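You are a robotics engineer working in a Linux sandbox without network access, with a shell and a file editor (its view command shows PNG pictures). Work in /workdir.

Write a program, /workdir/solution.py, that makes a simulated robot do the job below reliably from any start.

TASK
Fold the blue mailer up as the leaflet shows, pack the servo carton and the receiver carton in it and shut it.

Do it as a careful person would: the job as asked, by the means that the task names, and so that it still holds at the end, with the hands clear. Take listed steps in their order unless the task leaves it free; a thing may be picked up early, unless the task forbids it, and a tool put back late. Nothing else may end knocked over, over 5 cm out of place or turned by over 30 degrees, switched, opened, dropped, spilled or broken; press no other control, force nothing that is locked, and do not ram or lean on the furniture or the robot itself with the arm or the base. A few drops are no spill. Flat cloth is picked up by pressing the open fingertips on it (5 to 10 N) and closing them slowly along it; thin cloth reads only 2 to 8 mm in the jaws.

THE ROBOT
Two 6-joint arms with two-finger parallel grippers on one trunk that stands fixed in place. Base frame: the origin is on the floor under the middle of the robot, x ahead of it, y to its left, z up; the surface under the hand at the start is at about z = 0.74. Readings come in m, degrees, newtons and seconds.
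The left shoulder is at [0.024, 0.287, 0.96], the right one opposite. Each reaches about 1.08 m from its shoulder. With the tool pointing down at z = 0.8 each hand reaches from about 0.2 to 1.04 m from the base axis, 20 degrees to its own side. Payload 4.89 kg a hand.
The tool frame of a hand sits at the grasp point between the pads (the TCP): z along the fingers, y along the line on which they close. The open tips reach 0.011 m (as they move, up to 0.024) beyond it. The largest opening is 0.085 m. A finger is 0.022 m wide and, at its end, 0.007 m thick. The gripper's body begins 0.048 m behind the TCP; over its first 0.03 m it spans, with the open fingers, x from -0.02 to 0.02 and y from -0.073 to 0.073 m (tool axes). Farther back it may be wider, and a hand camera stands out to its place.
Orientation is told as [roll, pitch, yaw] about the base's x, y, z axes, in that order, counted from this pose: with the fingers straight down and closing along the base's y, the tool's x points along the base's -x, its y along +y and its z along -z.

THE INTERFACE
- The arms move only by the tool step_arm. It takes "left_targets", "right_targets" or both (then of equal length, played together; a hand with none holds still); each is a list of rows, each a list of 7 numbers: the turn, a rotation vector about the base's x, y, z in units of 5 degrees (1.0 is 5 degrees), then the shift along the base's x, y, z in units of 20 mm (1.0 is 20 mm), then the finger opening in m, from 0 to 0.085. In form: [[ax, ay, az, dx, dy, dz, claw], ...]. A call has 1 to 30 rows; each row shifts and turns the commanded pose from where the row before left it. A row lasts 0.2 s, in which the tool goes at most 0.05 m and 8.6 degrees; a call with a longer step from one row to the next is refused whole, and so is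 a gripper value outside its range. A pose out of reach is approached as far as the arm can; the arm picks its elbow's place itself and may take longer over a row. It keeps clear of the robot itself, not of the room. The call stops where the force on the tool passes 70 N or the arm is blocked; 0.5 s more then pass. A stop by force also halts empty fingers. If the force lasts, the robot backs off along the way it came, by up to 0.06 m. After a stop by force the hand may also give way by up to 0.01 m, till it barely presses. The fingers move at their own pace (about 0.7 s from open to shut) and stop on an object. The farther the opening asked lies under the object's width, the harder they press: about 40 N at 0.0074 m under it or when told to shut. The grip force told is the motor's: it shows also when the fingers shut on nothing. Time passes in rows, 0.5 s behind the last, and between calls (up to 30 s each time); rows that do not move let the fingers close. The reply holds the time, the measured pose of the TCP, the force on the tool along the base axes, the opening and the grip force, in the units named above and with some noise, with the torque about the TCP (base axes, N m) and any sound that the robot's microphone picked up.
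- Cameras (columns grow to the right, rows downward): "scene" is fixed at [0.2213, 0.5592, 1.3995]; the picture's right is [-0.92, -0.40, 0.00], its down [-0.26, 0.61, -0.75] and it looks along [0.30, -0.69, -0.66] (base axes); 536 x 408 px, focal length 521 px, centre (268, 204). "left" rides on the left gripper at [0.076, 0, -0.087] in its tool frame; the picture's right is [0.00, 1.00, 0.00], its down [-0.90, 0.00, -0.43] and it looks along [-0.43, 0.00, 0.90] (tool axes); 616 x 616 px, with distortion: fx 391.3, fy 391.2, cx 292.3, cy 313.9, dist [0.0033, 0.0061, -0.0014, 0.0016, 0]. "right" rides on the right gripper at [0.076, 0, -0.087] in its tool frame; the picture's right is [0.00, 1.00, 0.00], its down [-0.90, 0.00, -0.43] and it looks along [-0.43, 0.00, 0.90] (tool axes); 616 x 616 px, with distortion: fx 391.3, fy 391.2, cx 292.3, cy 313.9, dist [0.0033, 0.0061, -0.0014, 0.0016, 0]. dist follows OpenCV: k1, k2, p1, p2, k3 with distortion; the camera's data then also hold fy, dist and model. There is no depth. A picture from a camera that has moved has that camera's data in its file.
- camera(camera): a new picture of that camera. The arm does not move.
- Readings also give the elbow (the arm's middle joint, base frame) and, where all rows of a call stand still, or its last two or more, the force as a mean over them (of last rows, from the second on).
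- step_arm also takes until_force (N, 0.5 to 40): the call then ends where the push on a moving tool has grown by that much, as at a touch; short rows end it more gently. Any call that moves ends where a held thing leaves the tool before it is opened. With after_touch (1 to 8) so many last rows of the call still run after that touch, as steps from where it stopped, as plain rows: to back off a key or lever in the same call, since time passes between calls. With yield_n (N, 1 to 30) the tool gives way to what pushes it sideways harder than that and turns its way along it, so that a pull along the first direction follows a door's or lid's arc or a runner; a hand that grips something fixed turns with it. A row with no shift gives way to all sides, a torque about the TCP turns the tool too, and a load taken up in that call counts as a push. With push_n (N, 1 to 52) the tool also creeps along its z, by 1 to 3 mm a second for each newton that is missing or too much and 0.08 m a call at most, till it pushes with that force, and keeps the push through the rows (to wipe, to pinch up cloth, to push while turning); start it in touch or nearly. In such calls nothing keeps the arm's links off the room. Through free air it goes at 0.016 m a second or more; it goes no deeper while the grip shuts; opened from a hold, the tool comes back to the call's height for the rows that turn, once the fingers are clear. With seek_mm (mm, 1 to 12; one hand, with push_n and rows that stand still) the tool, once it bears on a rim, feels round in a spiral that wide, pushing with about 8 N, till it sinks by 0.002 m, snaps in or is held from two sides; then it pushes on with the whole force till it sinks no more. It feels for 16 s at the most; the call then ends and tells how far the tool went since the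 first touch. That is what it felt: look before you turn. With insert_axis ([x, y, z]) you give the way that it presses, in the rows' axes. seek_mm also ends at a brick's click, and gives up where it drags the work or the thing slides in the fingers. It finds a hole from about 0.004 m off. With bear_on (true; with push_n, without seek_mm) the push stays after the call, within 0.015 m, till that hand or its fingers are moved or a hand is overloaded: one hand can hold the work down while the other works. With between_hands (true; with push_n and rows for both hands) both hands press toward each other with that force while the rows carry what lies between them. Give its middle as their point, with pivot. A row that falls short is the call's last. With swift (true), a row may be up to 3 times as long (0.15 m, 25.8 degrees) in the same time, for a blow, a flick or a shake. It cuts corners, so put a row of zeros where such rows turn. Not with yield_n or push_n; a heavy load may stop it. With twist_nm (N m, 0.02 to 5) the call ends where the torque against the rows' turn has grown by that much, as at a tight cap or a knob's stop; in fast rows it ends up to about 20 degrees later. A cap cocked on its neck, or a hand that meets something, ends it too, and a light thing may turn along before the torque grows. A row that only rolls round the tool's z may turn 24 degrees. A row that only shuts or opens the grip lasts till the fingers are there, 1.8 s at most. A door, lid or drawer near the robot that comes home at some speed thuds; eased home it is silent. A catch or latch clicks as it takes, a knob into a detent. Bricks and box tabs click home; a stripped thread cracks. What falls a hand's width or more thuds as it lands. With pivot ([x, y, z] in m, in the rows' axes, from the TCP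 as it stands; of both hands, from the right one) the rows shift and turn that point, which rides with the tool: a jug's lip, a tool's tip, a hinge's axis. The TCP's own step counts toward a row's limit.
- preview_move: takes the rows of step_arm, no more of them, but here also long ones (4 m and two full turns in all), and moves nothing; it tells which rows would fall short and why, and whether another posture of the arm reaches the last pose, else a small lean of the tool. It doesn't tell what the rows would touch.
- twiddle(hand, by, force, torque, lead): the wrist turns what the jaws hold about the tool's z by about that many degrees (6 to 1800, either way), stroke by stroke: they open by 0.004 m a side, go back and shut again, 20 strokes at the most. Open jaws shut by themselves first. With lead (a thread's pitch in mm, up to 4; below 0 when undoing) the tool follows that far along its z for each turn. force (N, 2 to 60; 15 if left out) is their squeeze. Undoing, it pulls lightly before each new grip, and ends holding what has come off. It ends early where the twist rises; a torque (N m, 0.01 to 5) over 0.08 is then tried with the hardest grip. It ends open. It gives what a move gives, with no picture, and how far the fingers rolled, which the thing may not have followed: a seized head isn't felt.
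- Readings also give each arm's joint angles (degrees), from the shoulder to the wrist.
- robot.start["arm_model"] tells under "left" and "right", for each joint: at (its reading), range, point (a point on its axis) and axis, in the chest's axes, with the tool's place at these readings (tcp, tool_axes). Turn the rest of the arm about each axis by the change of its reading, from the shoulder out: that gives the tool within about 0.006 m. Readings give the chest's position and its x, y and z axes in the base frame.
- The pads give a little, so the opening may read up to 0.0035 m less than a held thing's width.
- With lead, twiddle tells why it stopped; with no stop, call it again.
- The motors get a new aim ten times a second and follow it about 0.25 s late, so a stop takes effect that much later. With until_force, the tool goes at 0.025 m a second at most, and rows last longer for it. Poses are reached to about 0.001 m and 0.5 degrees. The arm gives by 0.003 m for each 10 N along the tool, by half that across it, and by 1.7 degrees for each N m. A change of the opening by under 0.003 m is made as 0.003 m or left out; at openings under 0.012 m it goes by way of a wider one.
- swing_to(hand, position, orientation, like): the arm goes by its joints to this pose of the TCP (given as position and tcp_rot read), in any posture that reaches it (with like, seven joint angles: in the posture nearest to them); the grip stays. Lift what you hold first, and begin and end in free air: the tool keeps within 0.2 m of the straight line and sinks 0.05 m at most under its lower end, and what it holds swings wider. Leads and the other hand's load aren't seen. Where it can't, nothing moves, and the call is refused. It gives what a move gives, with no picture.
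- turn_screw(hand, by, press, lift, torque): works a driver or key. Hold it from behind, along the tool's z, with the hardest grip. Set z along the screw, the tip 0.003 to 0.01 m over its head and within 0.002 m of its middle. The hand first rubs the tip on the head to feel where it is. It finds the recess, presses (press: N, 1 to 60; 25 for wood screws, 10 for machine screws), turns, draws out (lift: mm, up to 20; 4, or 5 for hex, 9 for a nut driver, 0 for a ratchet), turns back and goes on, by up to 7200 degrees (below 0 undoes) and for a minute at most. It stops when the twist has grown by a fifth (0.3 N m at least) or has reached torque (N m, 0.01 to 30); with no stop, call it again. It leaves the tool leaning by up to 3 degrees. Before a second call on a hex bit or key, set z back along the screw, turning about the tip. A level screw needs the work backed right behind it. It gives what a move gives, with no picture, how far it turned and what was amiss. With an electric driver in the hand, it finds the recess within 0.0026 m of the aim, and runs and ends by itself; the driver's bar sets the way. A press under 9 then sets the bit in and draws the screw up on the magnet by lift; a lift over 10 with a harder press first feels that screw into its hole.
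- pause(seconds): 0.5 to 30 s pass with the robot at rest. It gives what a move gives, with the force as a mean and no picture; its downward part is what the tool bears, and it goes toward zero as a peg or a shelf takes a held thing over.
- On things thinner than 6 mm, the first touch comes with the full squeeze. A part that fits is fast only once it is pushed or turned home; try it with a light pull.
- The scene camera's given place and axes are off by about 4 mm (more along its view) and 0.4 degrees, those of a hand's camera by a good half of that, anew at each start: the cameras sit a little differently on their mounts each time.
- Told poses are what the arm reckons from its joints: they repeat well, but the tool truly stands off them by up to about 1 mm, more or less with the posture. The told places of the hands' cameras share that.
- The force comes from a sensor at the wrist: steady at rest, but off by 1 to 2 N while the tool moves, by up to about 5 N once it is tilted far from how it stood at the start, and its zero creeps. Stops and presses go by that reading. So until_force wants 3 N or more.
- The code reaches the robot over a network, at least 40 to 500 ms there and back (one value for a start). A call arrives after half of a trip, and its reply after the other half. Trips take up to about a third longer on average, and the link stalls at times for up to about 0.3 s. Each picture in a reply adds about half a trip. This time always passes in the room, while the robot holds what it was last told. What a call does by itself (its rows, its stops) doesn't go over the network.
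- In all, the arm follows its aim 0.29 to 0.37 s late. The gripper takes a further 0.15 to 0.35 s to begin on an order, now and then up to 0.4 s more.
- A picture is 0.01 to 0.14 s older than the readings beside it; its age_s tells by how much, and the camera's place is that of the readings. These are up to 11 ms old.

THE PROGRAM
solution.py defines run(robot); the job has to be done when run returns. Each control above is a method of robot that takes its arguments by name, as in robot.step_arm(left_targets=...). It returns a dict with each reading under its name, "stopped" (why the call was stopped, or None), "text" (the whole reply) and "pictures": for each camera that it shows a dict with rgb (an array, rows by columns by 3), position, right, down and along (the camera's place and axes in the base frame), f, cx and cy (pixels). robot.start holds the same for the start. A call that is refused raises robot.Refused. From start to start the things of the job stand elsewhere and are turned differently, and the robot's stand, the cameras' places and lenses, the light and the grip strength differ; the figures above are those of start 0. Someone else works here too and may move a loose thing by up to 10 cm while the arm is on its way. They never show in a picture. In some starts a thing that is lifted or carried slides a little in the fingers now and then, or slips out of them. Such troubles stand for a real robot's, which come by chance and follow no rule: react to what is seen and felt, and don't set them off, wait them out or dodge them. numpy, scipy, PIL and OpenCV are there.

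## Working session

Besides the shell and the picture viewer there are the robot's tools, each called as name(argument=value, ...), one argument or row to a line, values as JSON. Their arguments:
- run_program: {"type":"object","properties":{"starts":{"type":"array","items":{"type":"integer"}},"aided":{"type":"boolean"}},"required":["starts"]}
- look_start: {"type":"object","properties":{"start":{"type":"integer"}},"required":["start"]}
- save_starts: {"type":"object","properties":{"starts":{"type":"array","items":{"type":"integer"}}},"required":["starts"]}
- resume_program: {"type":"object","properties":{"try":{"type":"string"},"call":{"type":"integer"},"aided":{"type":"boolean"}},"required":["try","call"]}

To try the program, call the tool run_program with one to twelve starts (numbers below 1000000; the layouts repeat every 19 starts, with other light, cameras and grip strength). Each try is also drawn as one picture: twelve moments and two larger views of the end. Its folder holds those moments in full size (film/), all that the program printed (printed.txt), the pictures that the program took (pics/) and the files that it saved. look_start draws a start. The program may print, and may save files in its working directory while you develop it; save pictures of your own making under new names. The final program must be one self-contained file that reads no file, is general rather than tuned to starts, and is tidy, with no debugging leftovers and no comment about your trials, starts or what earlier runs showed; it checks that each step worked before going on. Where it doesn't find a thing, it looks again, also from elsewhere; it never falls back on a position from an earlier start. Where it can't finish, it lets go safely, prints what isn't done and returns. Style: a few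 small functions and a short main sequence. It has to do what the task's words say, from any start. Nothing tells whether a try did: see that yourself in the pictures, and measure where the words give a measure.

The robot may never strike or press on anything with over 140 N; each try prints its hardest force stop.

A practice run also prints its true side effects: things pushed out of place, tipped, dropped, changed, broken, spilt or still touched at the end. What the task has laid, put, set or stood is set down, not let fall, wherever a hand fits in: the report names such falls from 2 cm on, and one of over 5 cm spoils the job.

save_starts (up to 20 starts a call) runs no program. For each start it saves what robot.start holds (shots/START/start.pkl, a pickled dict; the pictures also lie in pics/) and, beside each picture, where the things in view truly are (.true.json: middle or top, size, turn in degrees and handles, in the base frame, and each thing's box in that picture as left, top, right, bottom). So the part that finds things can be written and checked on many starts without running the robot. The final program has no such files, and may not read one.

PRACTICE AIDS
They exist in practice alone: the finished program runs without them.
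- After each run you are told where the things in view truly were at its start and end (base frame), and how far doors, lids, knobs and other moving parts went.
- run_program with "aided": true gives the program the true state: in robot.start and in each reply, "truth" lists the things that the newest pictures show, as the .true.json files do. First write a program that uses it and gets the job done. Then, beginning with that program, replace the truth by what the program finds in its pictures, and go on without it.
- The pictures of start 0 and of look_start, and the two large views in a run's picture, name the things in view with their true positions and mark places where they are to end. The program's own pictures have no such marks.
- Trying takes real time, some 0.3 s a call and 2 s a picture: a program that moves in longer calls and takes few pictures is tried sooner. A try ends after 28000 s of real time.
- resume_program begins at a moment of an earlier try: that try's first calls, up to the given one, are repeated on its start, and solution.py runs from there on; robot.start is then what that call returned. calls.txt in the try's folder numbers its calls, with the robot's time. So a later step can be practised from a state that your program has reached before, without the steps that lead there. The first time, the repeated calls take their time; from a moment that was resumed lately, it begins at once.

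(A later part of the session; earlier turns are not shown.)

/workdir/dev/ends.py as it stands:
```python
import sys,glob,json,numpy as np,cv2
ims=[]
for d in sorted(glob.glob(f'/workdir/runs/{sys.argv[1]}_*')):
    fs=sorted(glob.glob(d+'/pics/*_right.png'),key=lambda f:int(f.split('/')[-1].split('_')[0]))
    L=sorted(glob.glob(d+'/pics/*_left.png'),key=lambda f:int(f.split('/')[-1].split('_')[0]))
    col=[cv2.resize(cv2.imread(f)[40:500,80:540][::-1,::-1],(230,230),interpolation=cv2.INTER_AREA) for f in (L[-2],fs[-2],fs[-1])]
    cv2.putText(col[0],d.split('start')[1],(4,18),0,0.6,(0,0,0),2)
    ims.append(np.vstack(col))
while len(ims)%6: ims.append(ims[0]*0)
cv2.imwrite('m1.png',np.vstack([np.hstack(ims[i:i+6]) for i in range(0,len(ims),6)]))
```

```bash
cd /workdir; cmp solution.py dev/main.py && echo same; ls runs | tail -12; cd dev; python ends.py 065; ls ../runs/065_start76008; cat ../runs/065_start76008/printed.txt
```

```text
same
064_start76016
064_start76018
065_start2014
065_start76002
065_start76005
065_start76008
065_start76009
065_start76010
065_start76011
065_start76012
065_start76015
065_start76017
calls.txt
film
film.png
pics
printed.txt
solution.py
A step failed at 705 s: stopped in row 26 (left hand): the held thing left the tool; the commanded pose is now the measured one.
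A step failed at 740 s: the result does not look as it should.
A step failed at 776 s: the result does not look as it should.
A step failed at 812 s: the result does not look as it should.
A step failed at 848 s: the result does not look as it should.
Stopped: the result does not look as it should. Not done: packing the cartons; folding the lid's flaps; shutting the lid.
```

```bash
cd /workdir; sed -n 1,420p solution.py
```

```text
"""Folds the blue mailer from its flat blank, packs the two cartons and shuts it.

Lengths are in mm, angles in degrees, forces in N.  The bench frame has its origin
on the table top, x to the robot's right, y away from the robot and z up.  Paths are
written in the frame of the thing worked on; the mailer's y points toward its lid.
"""
import re
from contextlib import suppress

import cv2
import numpy as np
from scipy.spatial.transform import Rotation

X, Y, Z = np.eye(3)
BENCH = np.stack([-Y, X, Z], 1)            # the bench's axes in the robot's base frame
TABLE_TOP = 740 * Z
SIDE = {"left": -1, "right": 1}
OTHER = {"left": "right", "right": "left"}
OPEN = 85
LOOKOUT = np.array([170, -90, 320])        # from the mailer's middle to a hand that looks at it
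CARTONS = {"servo carton": ("yellow", (58, 36, 18)), "receiver carton": ("red", (52, 34, 17))}


class Trouble(Exception):
    """A step did not go as planned."""


# ---------------------------------------------------------------- geometry

def vec(*values):
    return np.array(values, float)


def unit(v):
    return v / np.linalg.norm(v)


def sin(angle):
    return np.sin(np.radians(angle))


def cos(angle):
    return np.cos(np.radians(angle))


def wrap(angle):
    return (angle + 180) % 360 - 180


def turn(axis, angle):
    return Rotation.from_rotvec(axis * angle, degrees=True).as_matrix()


def turn_between(before, after):
    return Rotation.from_matrix(after @ before.T).as_rotvec(degrees=True)


def span(first, last, step=4):
    return np.linspace(first, last, int(np.ceil(abs(last - first) / step)) + 1)


def pointing(way, camera):
    """Tool axes with the fingers along `way` and the hand's camera toward `camera`."""
    z = unit(way)
    x = unit(camera - z * (camera @ z))
    return np.stack([x, np.cross(z, x), z], 1)


def leaning(toward, tilt, camera=-Y):
    """Tool axes with the fingers down and the wrist tilted toward a level direction."""
    return pointing(-Z * cos(tilt) - unit(toward) * sin(tilt), camera)


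def upright(camera=-Y):
    return pointing(-Z, camera)


def tip_length(opening):
    """How far the fingertips reach beyond the TCP."""
    return np.sqrt(57.5 ** 2 - (opening / 2 - 5.5) ** 2) - 33


def tip_bulge(axes, way):
    """How far the shut fingertips stand out from their middle along `way`."""
    return max(way @ axes @ vec(x, y * half, -back) for x in (-11, 11) for y in (-1, 1)
               for half, back in ((6.5, 0), (12.5, 6)))


# ---------------------------------------------------------------- models of the things

def mailer_panels():
    """name: (panel it hangs on, way out from its crease, place of the crease, flat outline).

    The three panels of a side flap share one fold angle.  The base's own angle is that
    of a blank which has rocked over on its back crease.
    """
    def mirrored(*points):
        return [(s * x, y) for x, y in points for s in (-1, 1)]

    panels = {
        "base": (None, -Y, -56.5, mirrored((98.2, -56.5), (98.2, 56.5))),
        "front": ("base", -Y, 56.5, mirrored((95, -56.5), (95, -119))),
        "back": ("base", Y, 56.5, mirrored((95, 56.5), (95, 119.3))),
        "lid": ("back", Y, 119.3, mirrored((87, 119.3), (87, 229.1))),
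        "tuck": ("lid", Y, 229.1, mirrored((82, 229.1), (82, 268), (79.6, 277), (73, 283.6), (64, 286))),
    }
    ear = [(95, 58), (146.5, 58), (146.5, 101), (122, 116), (95, 117.5)]
    wing = [(87, 122), (100, 125), (110, 131), (120, 140), (130, 153), (140, 168), (140, 203), (87, 222)]
    for side, s in SIDE.items():
        for name, parent, crease, outline in (
                ("front ear", "front", 95, [(x, -y) for x, y in ear]),
                ("back ear", "back", 95, ear),
                ("wing", "lid", 87, wing),
                ("side", "base", 98.2, [(x, y) for x in (98.2, 161.3) for y in (-56.5, 56.5)]),
                ("side, top", side + " side", 161.3, [(x, y) for x in (161.3, 168) for y in (-54, 54)]),
                ("side, inner", side + " side, top", 168, [(168, -53), (168, 53), (228, -50), (228, 50)])):
            panels[f"{side} {name}"] = (parent, s * X, crease, [(s * x, y) for x, y in outline])
    return panels


PANELS = mailer_panels()


def middle(thing):
    return vec(thing["x"], thing["y"], 0)


def mailer_solids(mailer):
    """Both faces of each panel in the bench frame; `mailer` holds x, y, yaw and fold angles."""
    placed, solids = {None: (turn(Z, mailer["yaw"]), middle(mailer))}, []
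    for name, (parent, out, crease, outline) in PANELS.items():
        axes, origin = placed[parent]
        fold, hinge = turn(np.cross(out, Z), mailer.get(name.split(",")[0], 0)), out * crease + 1.5 * Z
        axes, origin = placed[name] = axes @ fold, origin + axes @ (hinge - fold @ hinge)
        solids.append(np.array([[(x, y, z) for x, y in outline] for z in (0, 3)]) @ axes.T + origin)
    return solids


def carton_solids(carton):
    corners = np.array([[(x, y, z) for x in (-0.5, 0.5) for y in (-0.5, 0.5) for z in (0, 1)]])
    return [corners * carton["size"] @ turn(Z, carton["yaw"]).T + middle(carton)]


# ---------------------------------------------------------------- seeing

class View:
    """A hand camera's picture, sorted by colour, with the camera's place in the bench frame."""

    def __init__(self, picture, mount_error):
        self.picture, self.mount_error = picture, mount_error
        self.place = BENCH.T @ (1000 * np.array(picture["position"]) - TABLE_TOP)
        self.axes = BENCH.T @ np.stack([picture[k] for k in ("right", "down", "along")], 1)
        rgb = cv2.GaussianBlur(np.asarray(picture["rgb"], np.float32), (0, 0), 0.7) + 4
        red, green, blue = np.log(rgb).transpose(2, 0, 1)
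        self.warmth = red - blue
        cross = cv2.getStructuringElement(cv2.MORPH_CROSS, (3, 3))
        self.colour = {"blue": cv2.dilate(np.uint8(self.warmth < -0.1), cross) > 0,
                       "yellow": (green - blue > 1.1) & (red - green < 0.5), "red": red - green > 0.6}
        warm = (self.warmth > 0.1) & (self.warmth < 1) & (red > 4.2)
        tan = green - blue + 0.1 * red           # the table is yellower and brighter than the floor
        self.colour["table"] = warm & (tan > np.percentile(np.append(tan[warm], 0), 75) - 0.095)

    def pixels(self, points):
        """Where points of the bench frame show in the picture."""
        place = self.place + self.axes @ self.mount_error[:3]
        seen = (points - place) @ self.axes @ turn(self.mount_error[3:], 0.1)
        x, y = (seen[..., i] / np.maximum(seen[..., 2], 20) for i in (0, 1))
        x, y = np.clip(x, -3, 3), np.clip(y, -3, 3)
        k1, k2, p1, p2, _ = self.picture["dist"]
        r = np.minimum(x * x + y * y, 2)
        gain = 1 + k1 * r + k2 * r * r
        u = x * gain + 2 * p1 * x * y + p2 * (r + 2 * x * x)
        v = y * gain + 2 * p2 * x * y + p1 * (r + 2 * y * y)
        return np.stack([self.picture["f"] * u + self.picture["cx"],
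                         self.picture["fy"] * v + self.picture["cy"]], -1)

    def sample(self, image, points):
        """An image's values where a grid of points shows."""
        return cv2.remap(np.float32(image), np.float32(self.pixels(points)), None, cv2.INTER_LINEAR)

    def expect(self, shape):
        """Sets the silhouette to match; what is neither it nor bare table may hide it."""
        self.shape = seamless(np.uint8(shape)).astype(np.float32)
        self.known = seamless(np.uint8(shape | self.colour["table"])).astype(np.float32)

    def mismatch(self, solids, shrink):
        """The blurred difference between the silhouette of the solids' near faces and the one seen."""
        drawn = np.zeros(self.shape.shape, np.uint8)
        for faces in solids:
            near = faces[np.linalg.norm(faces[:, 0] - self.place, axis=1).argmin()]
            cv2.fillConvexPoly(drawn, cv2.convexHull(np.int32(16 * self.pixels(near))), 255, cv2.LINE_AA, 4)
        difference = (seamless(drawn) * np.float32(1 / 255) - self.shape) * self.known
        small = cv2.resize(difference, None, fx=1 / shrink, fy=1 / shrink, interpolation=cv2.INTER_AREA)
        return cv2.GaussianBlur(small, (0, 0), 1).ravel()


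def seamless(mask):
    return cv2.morphologyEx(mask, cv2.MORPH_CLOSE, np.ones((7, 7), np.uint8))


def minimise(residual, values, step, rounds=8):
    """Damped Gauss-Newton; returns the best values found and their squared residual."""
    error = residual(values)
    for _ in range(rounds):
        slopes = np.stack([(residual(values + d) - error) / step for d in step * np.eye(len(values))], 1)
        curvature, gradient = slopes.T @ slopes, slopes.T @ error
        change = -np.linalg.solve(curvature + 0.01 / step ** 2 * np.eye(len(values)), gradient)
        change /= max(1, np.abs(change).max() / (8 * step))
        for share in (2, 1, 0.4):
            tried = residual(values + share * change)
            if tried @ tried < error @ error:
                values, error = values + share * change, tried
                break
        else:
            break
    return values, float(error @ error)


def fit(views, solids, thing, folds=()):
    """Moves a model and the named folds until its silhouette matches; returns (cost, thing)."""
    for shrink, free in ((14, ()), (7, folds), (4, folds)):
        names = ("x", "y", "yaw", *free)

        def residual(values):
            model = solids({**thing, **dict(zip(names, values))})
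            return np.concatenate([view.mismatch(model, shrink) for view in views])

        values, cost = minimise(residual, np.array([thing.get(n, 0.0) for n in names]), shrink / 7)
        thing = {**thing, **dict(zip(names, values))}
    return cost, thing


def agreement(views, solids):
    """The share of a model's unhidden silhouette that shows in the expected colour."""
    errors = np.concatenate([view.mismatch(solids, 2) for view in views])
    matched = sum(view.shape.sum() for view in views) / 4 + errors.clip(None, 0).sum()
    return matched / (matched + errors.clip(0).sum() + 10)


def ear_angle(views, mailer, ear):
    """The angle at which an ear's pale cut edge shows against the blue; 0 if at none."""
    def contrast(angle):
        outer, inner = mailer_solids({**mailer, ear: angle})[list(PANELS).index(ear)]
        corners = (outer + inner) / 2
        edge = np.vstack([np.linspace(corners[2], corners[3], 12), np.linspace(corners[3], corners[4], 12)[:6]])
        lines = np.array([edge + k * (inner[0] - outer[0]) for k in (-1.7, 0, 1.7)])
        warmth = np.array([view.sample(view.warmth, lines).mean(1) for view in views])
        return np.max(warmth[:, 1] - warmth[:, ::2].max(1))

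    best, angle = max((contrast(angle), angle) for angle in range(30, 130, 2))
    return angle if best > 0.35 else 0


CELL = 5
GRID = np.stack(np.meshgrid(np.arange(-700, 700, CELL), np.arange(150, 1050, CELL), [0.0]), -1)[:, :, 0]


def top_map(views, colour, height=0):
    return np.any([view.sample(view.colour[colour], GRID + height * Z) > 0.5 for view in views], 0).astype(np.uint8)


def biggest_patch(mask):
    count, labels, stats, _ = cv2.connectedComponentsWithStats(mask)
    return labels == 1 + np.argmax(stats[1:, cv2.CC_STAT_AREA]) if count > 1 else mask > 0


def grown(mask, by):
    return cv2.distanceTransform(np.uint8(mask == 0), cv2.DIST_L2, 5) * CELL <= by


def find_blank(views):
    """The flat blank's pose, by trying its outline in every turn over the blue seen from above."""
    blue = biggest_patch(top_map(views, "blue")).astype(np.float32)
    scene = np.pad(blue - top_map(views, "table"), 60)
    best = (-np.inf,)
    for yaw in range(-180, 180, 5):
        outline = np.zeros((121, 121), np.float32)
        for solid in mailer_solids({"x": 60 * CELL, "y": 60 * CELL, "yaw": yaw}):
            cv2.fillConvexPoly(outline, cv2.convexHull(np.int32(solid[0, :, :2] / CELL + 0.5)), 1)
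        _, score, _, (column, row) = cv2.minMaxLoc(cv2.matchTemplate(scene, outline, cv2.TM_CCORR))
        best = max(best, (score / outline.sum(), *GRID[row, column, :2], yaw))
    return dict(zip(("x", "y", "yaw"), best[1:])) if best[0] > 0.6 else None


def spot_carton(views, name):
    """The rough place of a carton, or None."""
    patch = biggest_patch(grown(top_map(views, CARTONS[name][0], 12), 10).astype(np.uint8))
    return GRID[patch].mean(0) if patch.sum() * CELL ** 2 > 2200 else None


def measure_carton(view, name):
    """The pose and size of a carton that shows whole in a near view, or None."""
    colour, (length, width, height) = CARTONS[name]
    spot = spot_carton([view], name)
    if spot is None:
        return None
    near = biggest_patch(cv2.dilate(view.colour[colour].astype(np.uint8), np.ones((15, 15), np.uint8)))
    shape = np.zeros(near.shape, np.uint8)
    cv2.fillConvexPoly(shape, cv2.convexHull(cv2.findNonZero(np.uint8(near & view.colour[colour]))), 1)
    view.expect(shape > 0)
    view.known = np.maximum(view.known, view.colour["blue"])
    guesses = [{"x": spot[0], "y": spot[1], "yaw": yaw, "size": size} for yaw in (-60, 0, 60)
               for size in ((width, length, height), (height, length, width), (height, width, length))]
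    _, carton = min((fit([view], carton_solids, guess) for guess in guesses), key=lambda f: f[0])
    carton["yaw"] = wrap(2 * carton["yaw"]) / 2
    return carton if agreement([view], carton_solids(carton)) > 0.8 else None


# ---------------------------------------------------------------- the robot

class Cell:
    """The two hands, and what is known of the bench.  A pose is (TCP, axes, opening)."""

    def __init__(self, robot):
        self.robot, self.reading = robot, robot.start
        self.aim = {hand: self.measured(hand, OPEN) for hand in SIDE}
        self.mount_error = {hand: np.zeros(6) for hand in SIDE}
        self.origin, self.axes = np.zeros(3), np.eye(3)
        self.mailer, self.cartons, self.clicks = None, {}, 0
        self.free_table = self.near_edge = self.far_edge = None

    def work_on(self, thing):
        self.origin, self.axes = middle(thing), turn(Z, thing["yaw"])

    def measured(self, hand, opening):
        axes = Rotation.from_euler("xyz", self.reading[hand + "_tcp_rot"], degrees=True).as_matrix()
        place = 1000 * np.array(self.reading[hand + "_position"]) - TABLE_TOP
        return BENCH.T @ place, BENCH.T @ axes @ np.diag([-1, 1, -1]), opening

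    def force(self, hand):
        return self.axes.T @ BENCH.T @ self.reading[hand + "_ft_force"]

    def opening(self, hand):
        return 1000 * self.reading[hand + "_opening"]

    def pose(self, tip, axes, opening=0, tip_at=None):
        """The pose that puts the middle of the fingertips, as at opening `tip_at`, at `tip`."""
        axes = self.axes @ axes
        length = tip_length(opening if tip_at is None else tip_at)
        return self.origin + self.axes @ tip - axes[:, 2] * length, axes, opening

    def tip(self, hand):
        """The commanded place of the fingertips and the tool's axes, in the working frame."""
        place, axes, opening = self.aim[hand]
        return self.axes.T @ (place + axes[:, 2] * tip_length(opening) - self.origin), self.axes.T @ axes

    def view(self, hand):
        """A picture from a hand that rests in free air; its aim is taken afresh there."""
        self.aim[hand] = self.measured(hand, self.aim[hand][2])
        return View(self.robot.camera(camera=hand)["pictures"][hand], self.mount_error[hand])

    def take(self, reading):
        self.reading = reading
        self.clicks += "click" in reading["text"]

    def pause(self, seconds):
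        self.take(self.robot.pause(seconds=seconds))

    def send(self, tracks, **options):
        """Plays one call's worth of poses."""
        rows = {}
        for hand, track in tracks.items():
            rows[hand + "_targets"] = [
                [float(v) for v in (*BENCH @ turn_between(a[1], b[1]) / 5, *BENCH @ (b[0] - a[0]) / 20,
                                    b[2] / 1000)] for a, b in zip([self.aim[hand]] + track, track)]
        self.take(self.robot.step_arm(**rows, **options))
        self.aim.update({hand: track[-1] for hand, track in tracks.items()})

    def tracks(self, paths, speed):
        """Cuts lists of poses into rows of at most `speed` and 7 degrees, the hands in step."""
        tracks = {hand: [self.aim[hand]] for hand in paths}
        for i in range(max(map(len, paths.values()))):
            legs = {hand: (tracks[hand][-1], path[min(i, len(path) - 1)]) for hand, path in paths.items()}
            rows = max(1, *(int(np.ceil(max(np.linalg.norm(b[0] - a[0]) / speed,
                                            np.linalg.norm(turn_between(a[1], b[1])) / 7)))
                            for a, b in legs.values()))
            for hand, (a, b) in legs.items():
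                tracks[hand] += [(a[0] + (b[0] - a[0]) * t, turn(turn_between(a[1], b[1]), t) @ a[1], b[2])
                                 for t in np.arange(1, rows + 1) / rows]
        return {hand: track[1:] for hand, track in tracks.items()}

    def move(self, paths, speed=30, resumes=3, **options):
        """Takes hands through lists of poses; True if the touch asked for ended the move.

        Any stop relaxes both hands.  When it was only card sliding out of the fingers, or a
        jolt to the hand that holds still, both take up their aims again and the move goes on.
        """
        tracks = self.tracks(paths, speed)
        while any(tracks.values()):
            self.send({hand: track[:30] for hand, track in tracks.items()}, **options)
            text, played = self.reading["text"], 30
            if self.reading["stopped"] or "out of reach" in text:
                wanted = self.aim
                self.aim = {hand: self.measured(hand, wanted[hand][2]) for hand in SIDE}
                stop = re.search(r"stopped in row (\d+)(.*)", text)
                harmless = stop and ("left the tool" in stop[2]
                                     or any(f"({hand} hand)" in stop[2] for hand in SIDE if hand not in paths))
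                if stop and not harmless and "until_force" in options:
                    return True
                if not (harmless and resumes):
                    raise Trouble(self.reading["stopped"] or "a pose is out of reach")
                played, resumes = int(stop[1]), resumes - 1
                wanted.update({hand: track[:played][-1] for hand, track in tracks.items()})
                self.move({hand: [pose] for hand, pose in wanted.items()}, 5, resumes)
            tracks = {hand: track[played:] for hand, track in tracks.items()}
        return False

    def follow(self, hand, poses, speed=30, **options):
        return self.move({hand: poses}, speed, **options)

    def go(self, hand, tips, axes=None, opening=None, speed=30, **options):
        axes = self.tip(hand)[1] if axes is None else axes
        opening = self.aim[hand][2] if opening is None else opening
        return self.follow(hand, [self.pose(tip, axes, opening) for tip in tips], speed, **options)

    def shift(self, hand, by, speed=30, **options):
        return self.go(hand, [self.tip(hand)[0] + by] * 2, speed=speed, **options)

    def jaws(self, hand, opening):
        self.follow(hand, [(*self.aim[hand][:2], opening)] * 2)
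```

```bash
cd /workdir; sed -n 420,800p solution.py
```

```text
        self.follow(hand, [(*self.aim[hand][:2], opening)] * 2)


def press(cell, hand, way, force, zero, stiffness, stride, steps):
    """Steps along `way` until the hand pushes with `force`; True if it does."""
    while True:
        missing = force + (cell.force(hand) - zero) @ way
        if abs(missing) < max(1.3, 0.1 * force) or not steps:
            return missing < 0.25 * force
        cell.shift(hand, way * np.clip(missing / stiffness, -stride, stride))
        steps -= 1


def gripping(cell, hand):
    return cell.reading[hand + "_finger_force"] > 1.5 and cell.opening(hand) > 1.5


def hold_down(cell, hand, x, y, axes, force=35):
    """Pins the card to the table with the shut fingertips."""
    cell.go(hand, [vec(x, y, 110), vec(x, y, 80), vec(x, y, 80)], axes, 0)
    if cell.go(hand, [vec(x, y, 14)] * 2, speed=5, until_force=10):
        raise Trouble("something is in the way of the holding hand")
    zero = cell.force(hand)
    cell.go(hand, [vec(x, y, -6)] * 2, speed=5)
    if not press(cell, hand, -Z, force, zero, 2.6, 10, steps=4):
        raise Trouble("no firm hold on the card")


def beside(cell, hand, offset, axes, opening):
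    """A pose on the hand's own side of the mailer, square to the bench."""
    tip = middle(cell.mailer) + offset * vec(SIDE[hand], 1, 1)
    return tip - axes[:, 2] * tip_length(opening), axes, opening


def stand_by(cell, hand):
    return beside(cell, hand, vec(280, -20, 220), upright(), cell.aim[hand][2])


def withdraw(cell, hands=SIDE):
    """Lifts the hands straight off the work and takes them to its sides."""
    paths = {}
    for hand in hands:
        place, axes, opening = cell.aim[hand]
        rise = max(0, 150 - cell.tip(hand)[0][2])
        paths[hand] = [(place + rise * Z, axes, opening), stand_by(cell, hand)]
    cell.move(paths, speed=40)


def let_go(cell):
    """Sets down what a hand carries, opens it and takes both hands away."""
    for hand in SIDE:
        if gripping(cell, hand):
            if cell.opening(hand) > 15:
                cell.shift(hand, -cell.tip(hand)[0][2] * Z, speed=4, until_force=4)
            cell.jaws(hand, min(OPEN, cell.opening(hand) + 15))
    withdraw(cell)


def attempt(cell, action, worked, tries=4):
    """Does an action again and again until the check `worked` passes."""
    for _ in range(tries):
        reason = "the result does not look as it should"
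        try:
            action()
        except Trouble as trouble:
            reason = trouble
            let_go(cell)
        if worked():
            return
        print(f"A step failed at {cell.reading['time_s']:.0f} s: {reason}.")
    raise Trouble(reason)


def mailer_views(cell, hands, offset):
    cell.move({hand: [beside(cell, hand, offset, leaning(SIDE[hand] * X, 27), OPEN)] * 4 for hand in hands}, 40)
    views = [cell.view(hand) for hand in hands]
    for view in views:
        view.expect(view.colour["blue"])
    return views


def fit_mailer(views, guesses, folds):
    """The best fit from several guesses; the first one is kept unless another is clearly better."""
    guesses = guesses + [{**guess, "base": guess["back"]} for guess in guesses if 20 < guess.get("back", 0) < 60]
    fits = [fit(views, mailer_solids, guess, folds + ["base"] * ("base" in guess)) for guess in guesses]
    return min(fits, key=lambda f: f[0] * (1 if f is fits[0] else 1.15))[1]


def look(cell, hands=SIDE, expected=None):
    """Measures the mailer anew, trying it as expected, as it was and sprung half way back.

    A panel that is past the upright hides within the silhouette, so angles are capped there.
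    """
    expected = expected or {}
    hoped = {**cell.mailer, **expected}
    ears = [name for name in expected if name.endswith("ear")]
    folds = [name for name in PANELS if name in expected and name not in ears
             or 20 < hoped.get(name, 0) < {"front": 75, "back": 180}.get(name, 0)]
    sprung = {**hoped, **{name: 0.55 * hoped[name] for name in folds if name in expected}}
    guesses = [hoped, cell.mailer, sprung] if expected else [hoped]
    withdraw(cell, hands)
    for offset, enough in ((LOOKOUT, 0.92), (vec(230, -60, 420), 0.9), (vec(130, 0, 430), 0.86)):
        views = mailer_views(cell, hands, offset)
        places = [{}]
        if offset is not LOOKOUT:
            places += [{"x": hoped["x"] + x, "y": cell.mailer["y"] + y} for x in (-60, 60) for y in (-60, 60)]
            places += [find_blank(views) or {}]
        found = fit_mailer(views, [{**guess, **place} for place in places for guess in guesses], folds)
        if agreement(views, mailer_solids(found)) > enough:
            break
    else:
        raise Trouble("the mailer is not to be seen")
    cell.move({hand: [stand_by(cell, hand)] for hand in hands}, speed=40)
    found.pop("base", None)
    found.update({name: min(found[name], 96) for name in folds})
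    cell.mailer = {**found, "yaw": wrap(found["yaw"]), **{ear: ear_angle(views, found, ear) for ear in ears}}
    cell.work_on(found)
    return views


def look_while_held(cell, hand):
    """Makes sure with one camera that the mailer stayed in place under the other hand."""
    before = cell.mailer
    look(cell, [hand])
    moved = np.linalg.norm(middle(cell.mailer) - middle(before)) + 2 * abs(wrap(cell.mailer["yaw"] - before["yaw"]))
    if moved > 25:
        raise Trouble("the mailer has moved")
    if moved < 5:
        cell.mailer = before
        cell.work_on(before)


def looks_like(cell, goal, tolerance):
    look(cell, expected=goal)
    return all(abs(cell.mailer[name] - goal[name]) < tolerance for name in goal)


def fold(cell, action, goal, tolerance=12):
    """Does a folding action until a look shows the mailer at the angles of `goal`."""
    attempt(cell, action, lambda: looks_like(cell, goal, tolerance))


# ---------------------------------------------------------------- the bench

def survey(cell):
    """Finds the blank, the cartons and the free table from high above."""
    views = []
    for x, y in ((250, 400), (250, 650), (120, 520), (400, 520)):
        cell.move({hand: [cell.pose(vec(s * x, y, 430), upright(), OPEN)] * 3 for hand, s in SIDE.items()}, 40)
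        views += [cell.view(hand) for hand in SIDE]
        cell.mailer = find_blank(views)
        cell.cartons = {name: spot_carton(views, name) for name in CARTONS}
        if len(views) > 2 and cell.mailer and all(spot is not None for spot in cell.cartons.values()):
            break
    else:
        raise Trouble("the blank or a carton is not to be seen")
    covered = grown(biggest_patch(top_map(views, "blue")), 15)
    table = biggest_patch(cv2.morphologyEx(top_map(views, "table"), cv2.MORPH_OPEN, np.ones((3, 3), np.uint8)))
    for spot in cell.cartons.values():
        covered |= np.linalg.norm(GRID - spot, axis=2) < 60
    rows = (table | covered)[:, np.abs(GRID[0, :, 0]) < 400].mean(1) > 0.8
    if not rows.any():
        raise Trouble("the table's edge is not to be seen")
    cell.near_edge = GRID[rows.argmax(), 0, 1]
    cell.free_table = ~grown(~grown(table | covered, 10), 10) & (GRID[..., 1] >= cell.near_edge)
    ahead = (np.abs(GRID[..., 0]) < 200) & (GRID[..., 1] > max(cell.near_edge + 350, cell.mailer["y"]))
    cell.far_edge = GRID[ahead & ~cell.free_table, 1].min(initial=1000)


def calibrate(cell):
    """Finds how each camera sits on its mount, from views of the flat blank; True if they agree."""
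    views = []
    for hand, s in SIDE.items():
        cell.move({h: [beside(cell, h, vec(330, 0, 350), upright(), OPEN)] for h in SIDE}, speed=40)
        for offset, axes in ((LOOKOUT, leaning(s * X, 27)), (280 * Z, upright(s * X)), (280 * Z, upright(-s * X))):
            cell.follow(hand, [beside(cell, hand, offset, a, OPEN) for a in (upright(), axes, axes, axes)], 40)
            views.append(cell.view(hand))
            views[-1].expect(views[-1].colour["blue"])
    cell.move({h: [beside(cell, h, vec(330, 0, 350), upright(), OPEN)] for h in SIDE}, speed=40)
    _, blank = fit(views, mailer_solids, cell.mailer)
    values = np.r_[blank["x"], blank["y"], blank["yaw"], np.zeros(12)]
    for shrink in (7, 3):
        def residual(values):
            cell.mount_error["left"][:], cell.mount_error["right"][:] = values[3:9], values[9:]
            cell.mailer = dict(zip(("x", "y", "yaw"), values))
            solids = mailer_solids(cell.mailer)
            return np.concatenate([view.mismatch(solids, shrink) for view in views] + [0.6 * values[3:] / shrink])

        values, _ = minimise(residual, values, 0.5)
        residual(values)
    return min(agreement([view], mailer_solids(cell.mailer)) for view in views) > 0.95


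def take_stock(cell):
    for _ in range(3):
        survey(cell)
        if calibrate(cell):
            return
    raise Trouble("the views of the blank do not agree")


def work_place(cell, room):
    """Where the mailer's base is to lie, with `room` behind it."""
    return vec(0, max(cell.near_edge + 70, min(cell.far_edge - room, 560)), 0)


# ---------------------------------------------------------------- the cartons

def approach_carton(cell, name):
    """Brings the nearer hand over a carton, following it if it has moved; returns both."""
    spot = cell.cartons[name]
    hand = "right" if spot[0] > cell.mailer["x"] else "left"
    for offset in (vec(0, 10, 170), vec(0, 20, 330), vec(0, -120, 330), vec(0, 140, 330)):
        cell.work_on({"x": spot[0], "y": spot[1], "yaw": 0})
        cell.go(hand, [offset] * 3, upright(), OPEN)
        carton = measure_carton(cell.view(hand), name)
        for _ in range(4):
            if not carton:
                break
            cell.work_on(carton)
            cell.cartons[name] = middle(carton)
            cell.go(hand, [vec(0, 0, carton["size"][2] + 55)] * 3, upright(), OPEN)
            before, carton = carton, measure_carton(cell.view(hand), name)
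            if carton and np.linalg.norm(middle(carton) - middle(before)) < 10:
                carton["yaw"] = before["yaw"] + wrap(2 * (carton["yaw"] - before["yaw"])) / 2
                cell.work_on(carton)
                return hand, carton
    raise Trouble(f"the {name} is not to be seen")


def pick_carton(cell, name):
    """Takes a carton lightly by its long sides; returns the hand and the fingertips' height."""
    hand, carton = approach_carton(cell, name)
    width, _, height = carton["size"]
    grip, low = width - 2, max(4, height - 16)
    cell.follow(hand, [cell.pose(vec(0, 0, height + 12), upright(), width + 24, grip)] * 2)
    if cell.follow(hand, [cell.pose(vec(0, 0, low), upright(), width + 24, grip)], speed=5, until_force=8):
        raise Trouble(f"a finger met the {name}")
    cell.jaws(hand, grip)
    if not gripping(cell, hand):
        raise Trouble(f"the {name} is not in the fingers")
    return hand, low


def carry_carton(cell, name, frame, route):
    """Carries a carton along `route`, given in `frame`, and sets it down at its end."""
    hand, low = pick_carton(cell, name)
    try:
        cell.shift(hand, 18 * Z, speed=9, resumes=0)
        cell.work_on(frame)
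        cell.go(hand, [spot + low * Z for spot in route[:-1]] + [route[-1] + (low + 12) * Z], upright(),
                speed=18, resumes=0)
        if not gripping(cell, hand):
            raise Trouble(f"the {name} slipped out of the fingers")
        cell.go(hand, [route[-1] + (low - 2) * Z], speed=2, until_force=4)
    finally:
        cell.cartons[name] = cell.aim[hand][0] * vec(1, 1, 0)
    cell.jaws(hand, cell.opening(hand) + 7)
    cell.shift(hand, 90 * Z, speed=15)


def intrusion(cell, places):
    """How deep places lie in the room that the blank and the hands need."""
    zones = ((middle(cell.mailer), 380), (work_place(cell, 360), 440), (work_place(cell, 285), 440))
    return np.max([reach - np.linalg.norm(places - centre, axis=-1) for centre, reach in zones], 0).clip(0)


def set_aside(cell, name):
    """Takes a carton to the nearest free place that is out of the way."""
    cost = np.linalg.norm(GRID - cell.cartons[name], axis=2) + 10 * intrusion(cell, GRID)
    cost[grown(~cell.free_table, 70) | (GRID[..., 1] > 720)] = np.inf
    for other in set(CARTONS) - {name}:
        cost[np.linalg.norm(GRID - cell.cartons[other], axis=2) < 150] = np.inf
    spot = GRID.reshape(-1, 3)[cost.argmin()]

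    def carry():
        carry_carton(cell, name, {"x": spot[0], "y": spot[1], "yaw": 0}, [18 * Z, 0 * Z])

    def arrived():
        _, carton = approach_carton(cell, name)
        withdraw(cell)
        return intrusion(cell, middle(carton)) < intrusion(cell, spot) + 30

    if intrusion(cell, cell.cartons[name]) > 20:
        attempt(cell, carry, arrived)


def clear_bench(cell):
    for name in CARTONS:
        set_aside(cell, name)


def in_mailer(cell, place):
    return turn(Z, -cell.mailer["yaw"]) @ (place - middle(cell.mailer))


def pack(cell, name):
    """Lays a carton in the box, beside the other one."""
    def inside(place):
        return np.all(np.abs(in_mailer(cell, place)) < (92, 55, 1))

    def carry():
        s = np.sign(in_mailer(cell, cell.cartons[name])[0])
        taken = [in_mailer(cell, place)[0] for place in cell.cartons.values() if inside(place)]
        x = np.clip(taken[0] - 58 * np.sign(taken[0]), -52, 52) if taken else 29 * s
        route = ((230 * s, 18), (170 * s, 18), (160 * s, 76), (x, 76), (x, 3))
        carry_carton(cell, name, cell.mailer, [vec(across, -3, height) for across, height in route])

    def packed():
        spot = spot_carton(look(cell), name)
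        if spot is not None:
            cell.cartons[name] = spot
        return spot is not None and inside(spot)

    attempt(cell, carry, packed, tries=5)


def pack_cartons(cell):
    for name in CARTONS:
        pack(cell, name)


# ---------------------------------------------------------------- front and back wall

def meet_edge(cell, hand, edge, out, axes, force):
    """Sets the open hand's outer finger on the table and draws it against a panel's edge."""
    start = edge + out * (5 - OPEN / 2)
    cell.go(hand, [start + 30 * Z, start + 8 * Z, start + 8 * Z], axes, OPEN)
    zero = cell.force(hand)
    cell.go(hand, [start + 1.6 * Z] * 2, speed=4)
    press(cell, hand, -Z, 2.5, zero, 3, 1, steps=3)
    cell.shift(hand, -5 * out, speed=3)
    press(cell, hand, -out, force, zero, 3, 3, steps=6)
    return cell.tip(hand)[0]


def pry_path(start, out, length, angles, tighten=0):
    """The arc on which a fingertip lifts a panel by its edge."""
    radii = length - tighten * np.minimum(1, angles / 25) ** 2
    return [start + out * (r * cos(a) - length) + Z * r * sin(a) for r, a in zip(radii, angles)]


def grab_front_wall(cell):
    """Pries the front wall up and takes it between the pads; returns the hand that has it."""
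    yaw = wrap(cell.mailer["yaw"])
    hand = "right" if yaw > -5 else "left"
    s = SIDE[hand] if abs(yaw) < 90 else -SIDE[hand]
    holder = OTHER[hand]
    hold_down(cell, holder, -15 * s, 5, leaning(cell.axes.T @ X * SIDE[holder], 45, cell.axes.T @ -Y), 48)
    look_while_held(cell, hand)
    axes, angle = leaning(-Y, 3, s * X), cell.mailer.get("front", 0)
    cell.go(hand, [vec(35 * s, -80, 120)], axes, OPEN)
    if angle < 20:
        for force, top in ((11, 25), (10, 60)):
            start = meet_edge(cell, hand, vec(35 * s, -119, 0), -Y, axes, force)
            cell.go(hand, pry_path(start, -Y, 62.5, span(0, top, 2)), speed=10)
            if top < 60:
                cell.shift(hand, -15 * Y, speed=5)
    else:
        cell.go(hand, [vec(35 * s, -22 - 62.5 * cos(angle), 62.5 * sin(angle) - 14)])
    cell.go(hand, [vec(35 * s, -30, min(58, cell.tip(hand)[0][2] + 4)), vec(35 * s, -30, 32)],
            upright(s * X), speed=8)
    cell.follow(hand, [cell.pose(vec(35 * s, -56.5, 34.5), upright(s * X))] * 4, speed=8)
    withdraw(cell, [holder])
    cell.mailer["front"] = 90
    check_wall_held(cell, hand)
    return hand


def check_wall_held(cell, hand):
    if not 1.5 < cell.opening(hand) < 6:
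        raise Trouble("the front wall is not in the fingers")


def drag(cell, hand, goal):
    """Slides the held mailer to `goal` and turns its lid away from the robot."""
    place, axes, _ = cell.aim[hand]
    start, yaw = middle(cell.mailer), wrap(cell.mailer["yaw"])
    path = []
    for t in span(0, 1, 0.1)[1:]:
        centre = start + (goal - start) * t
```

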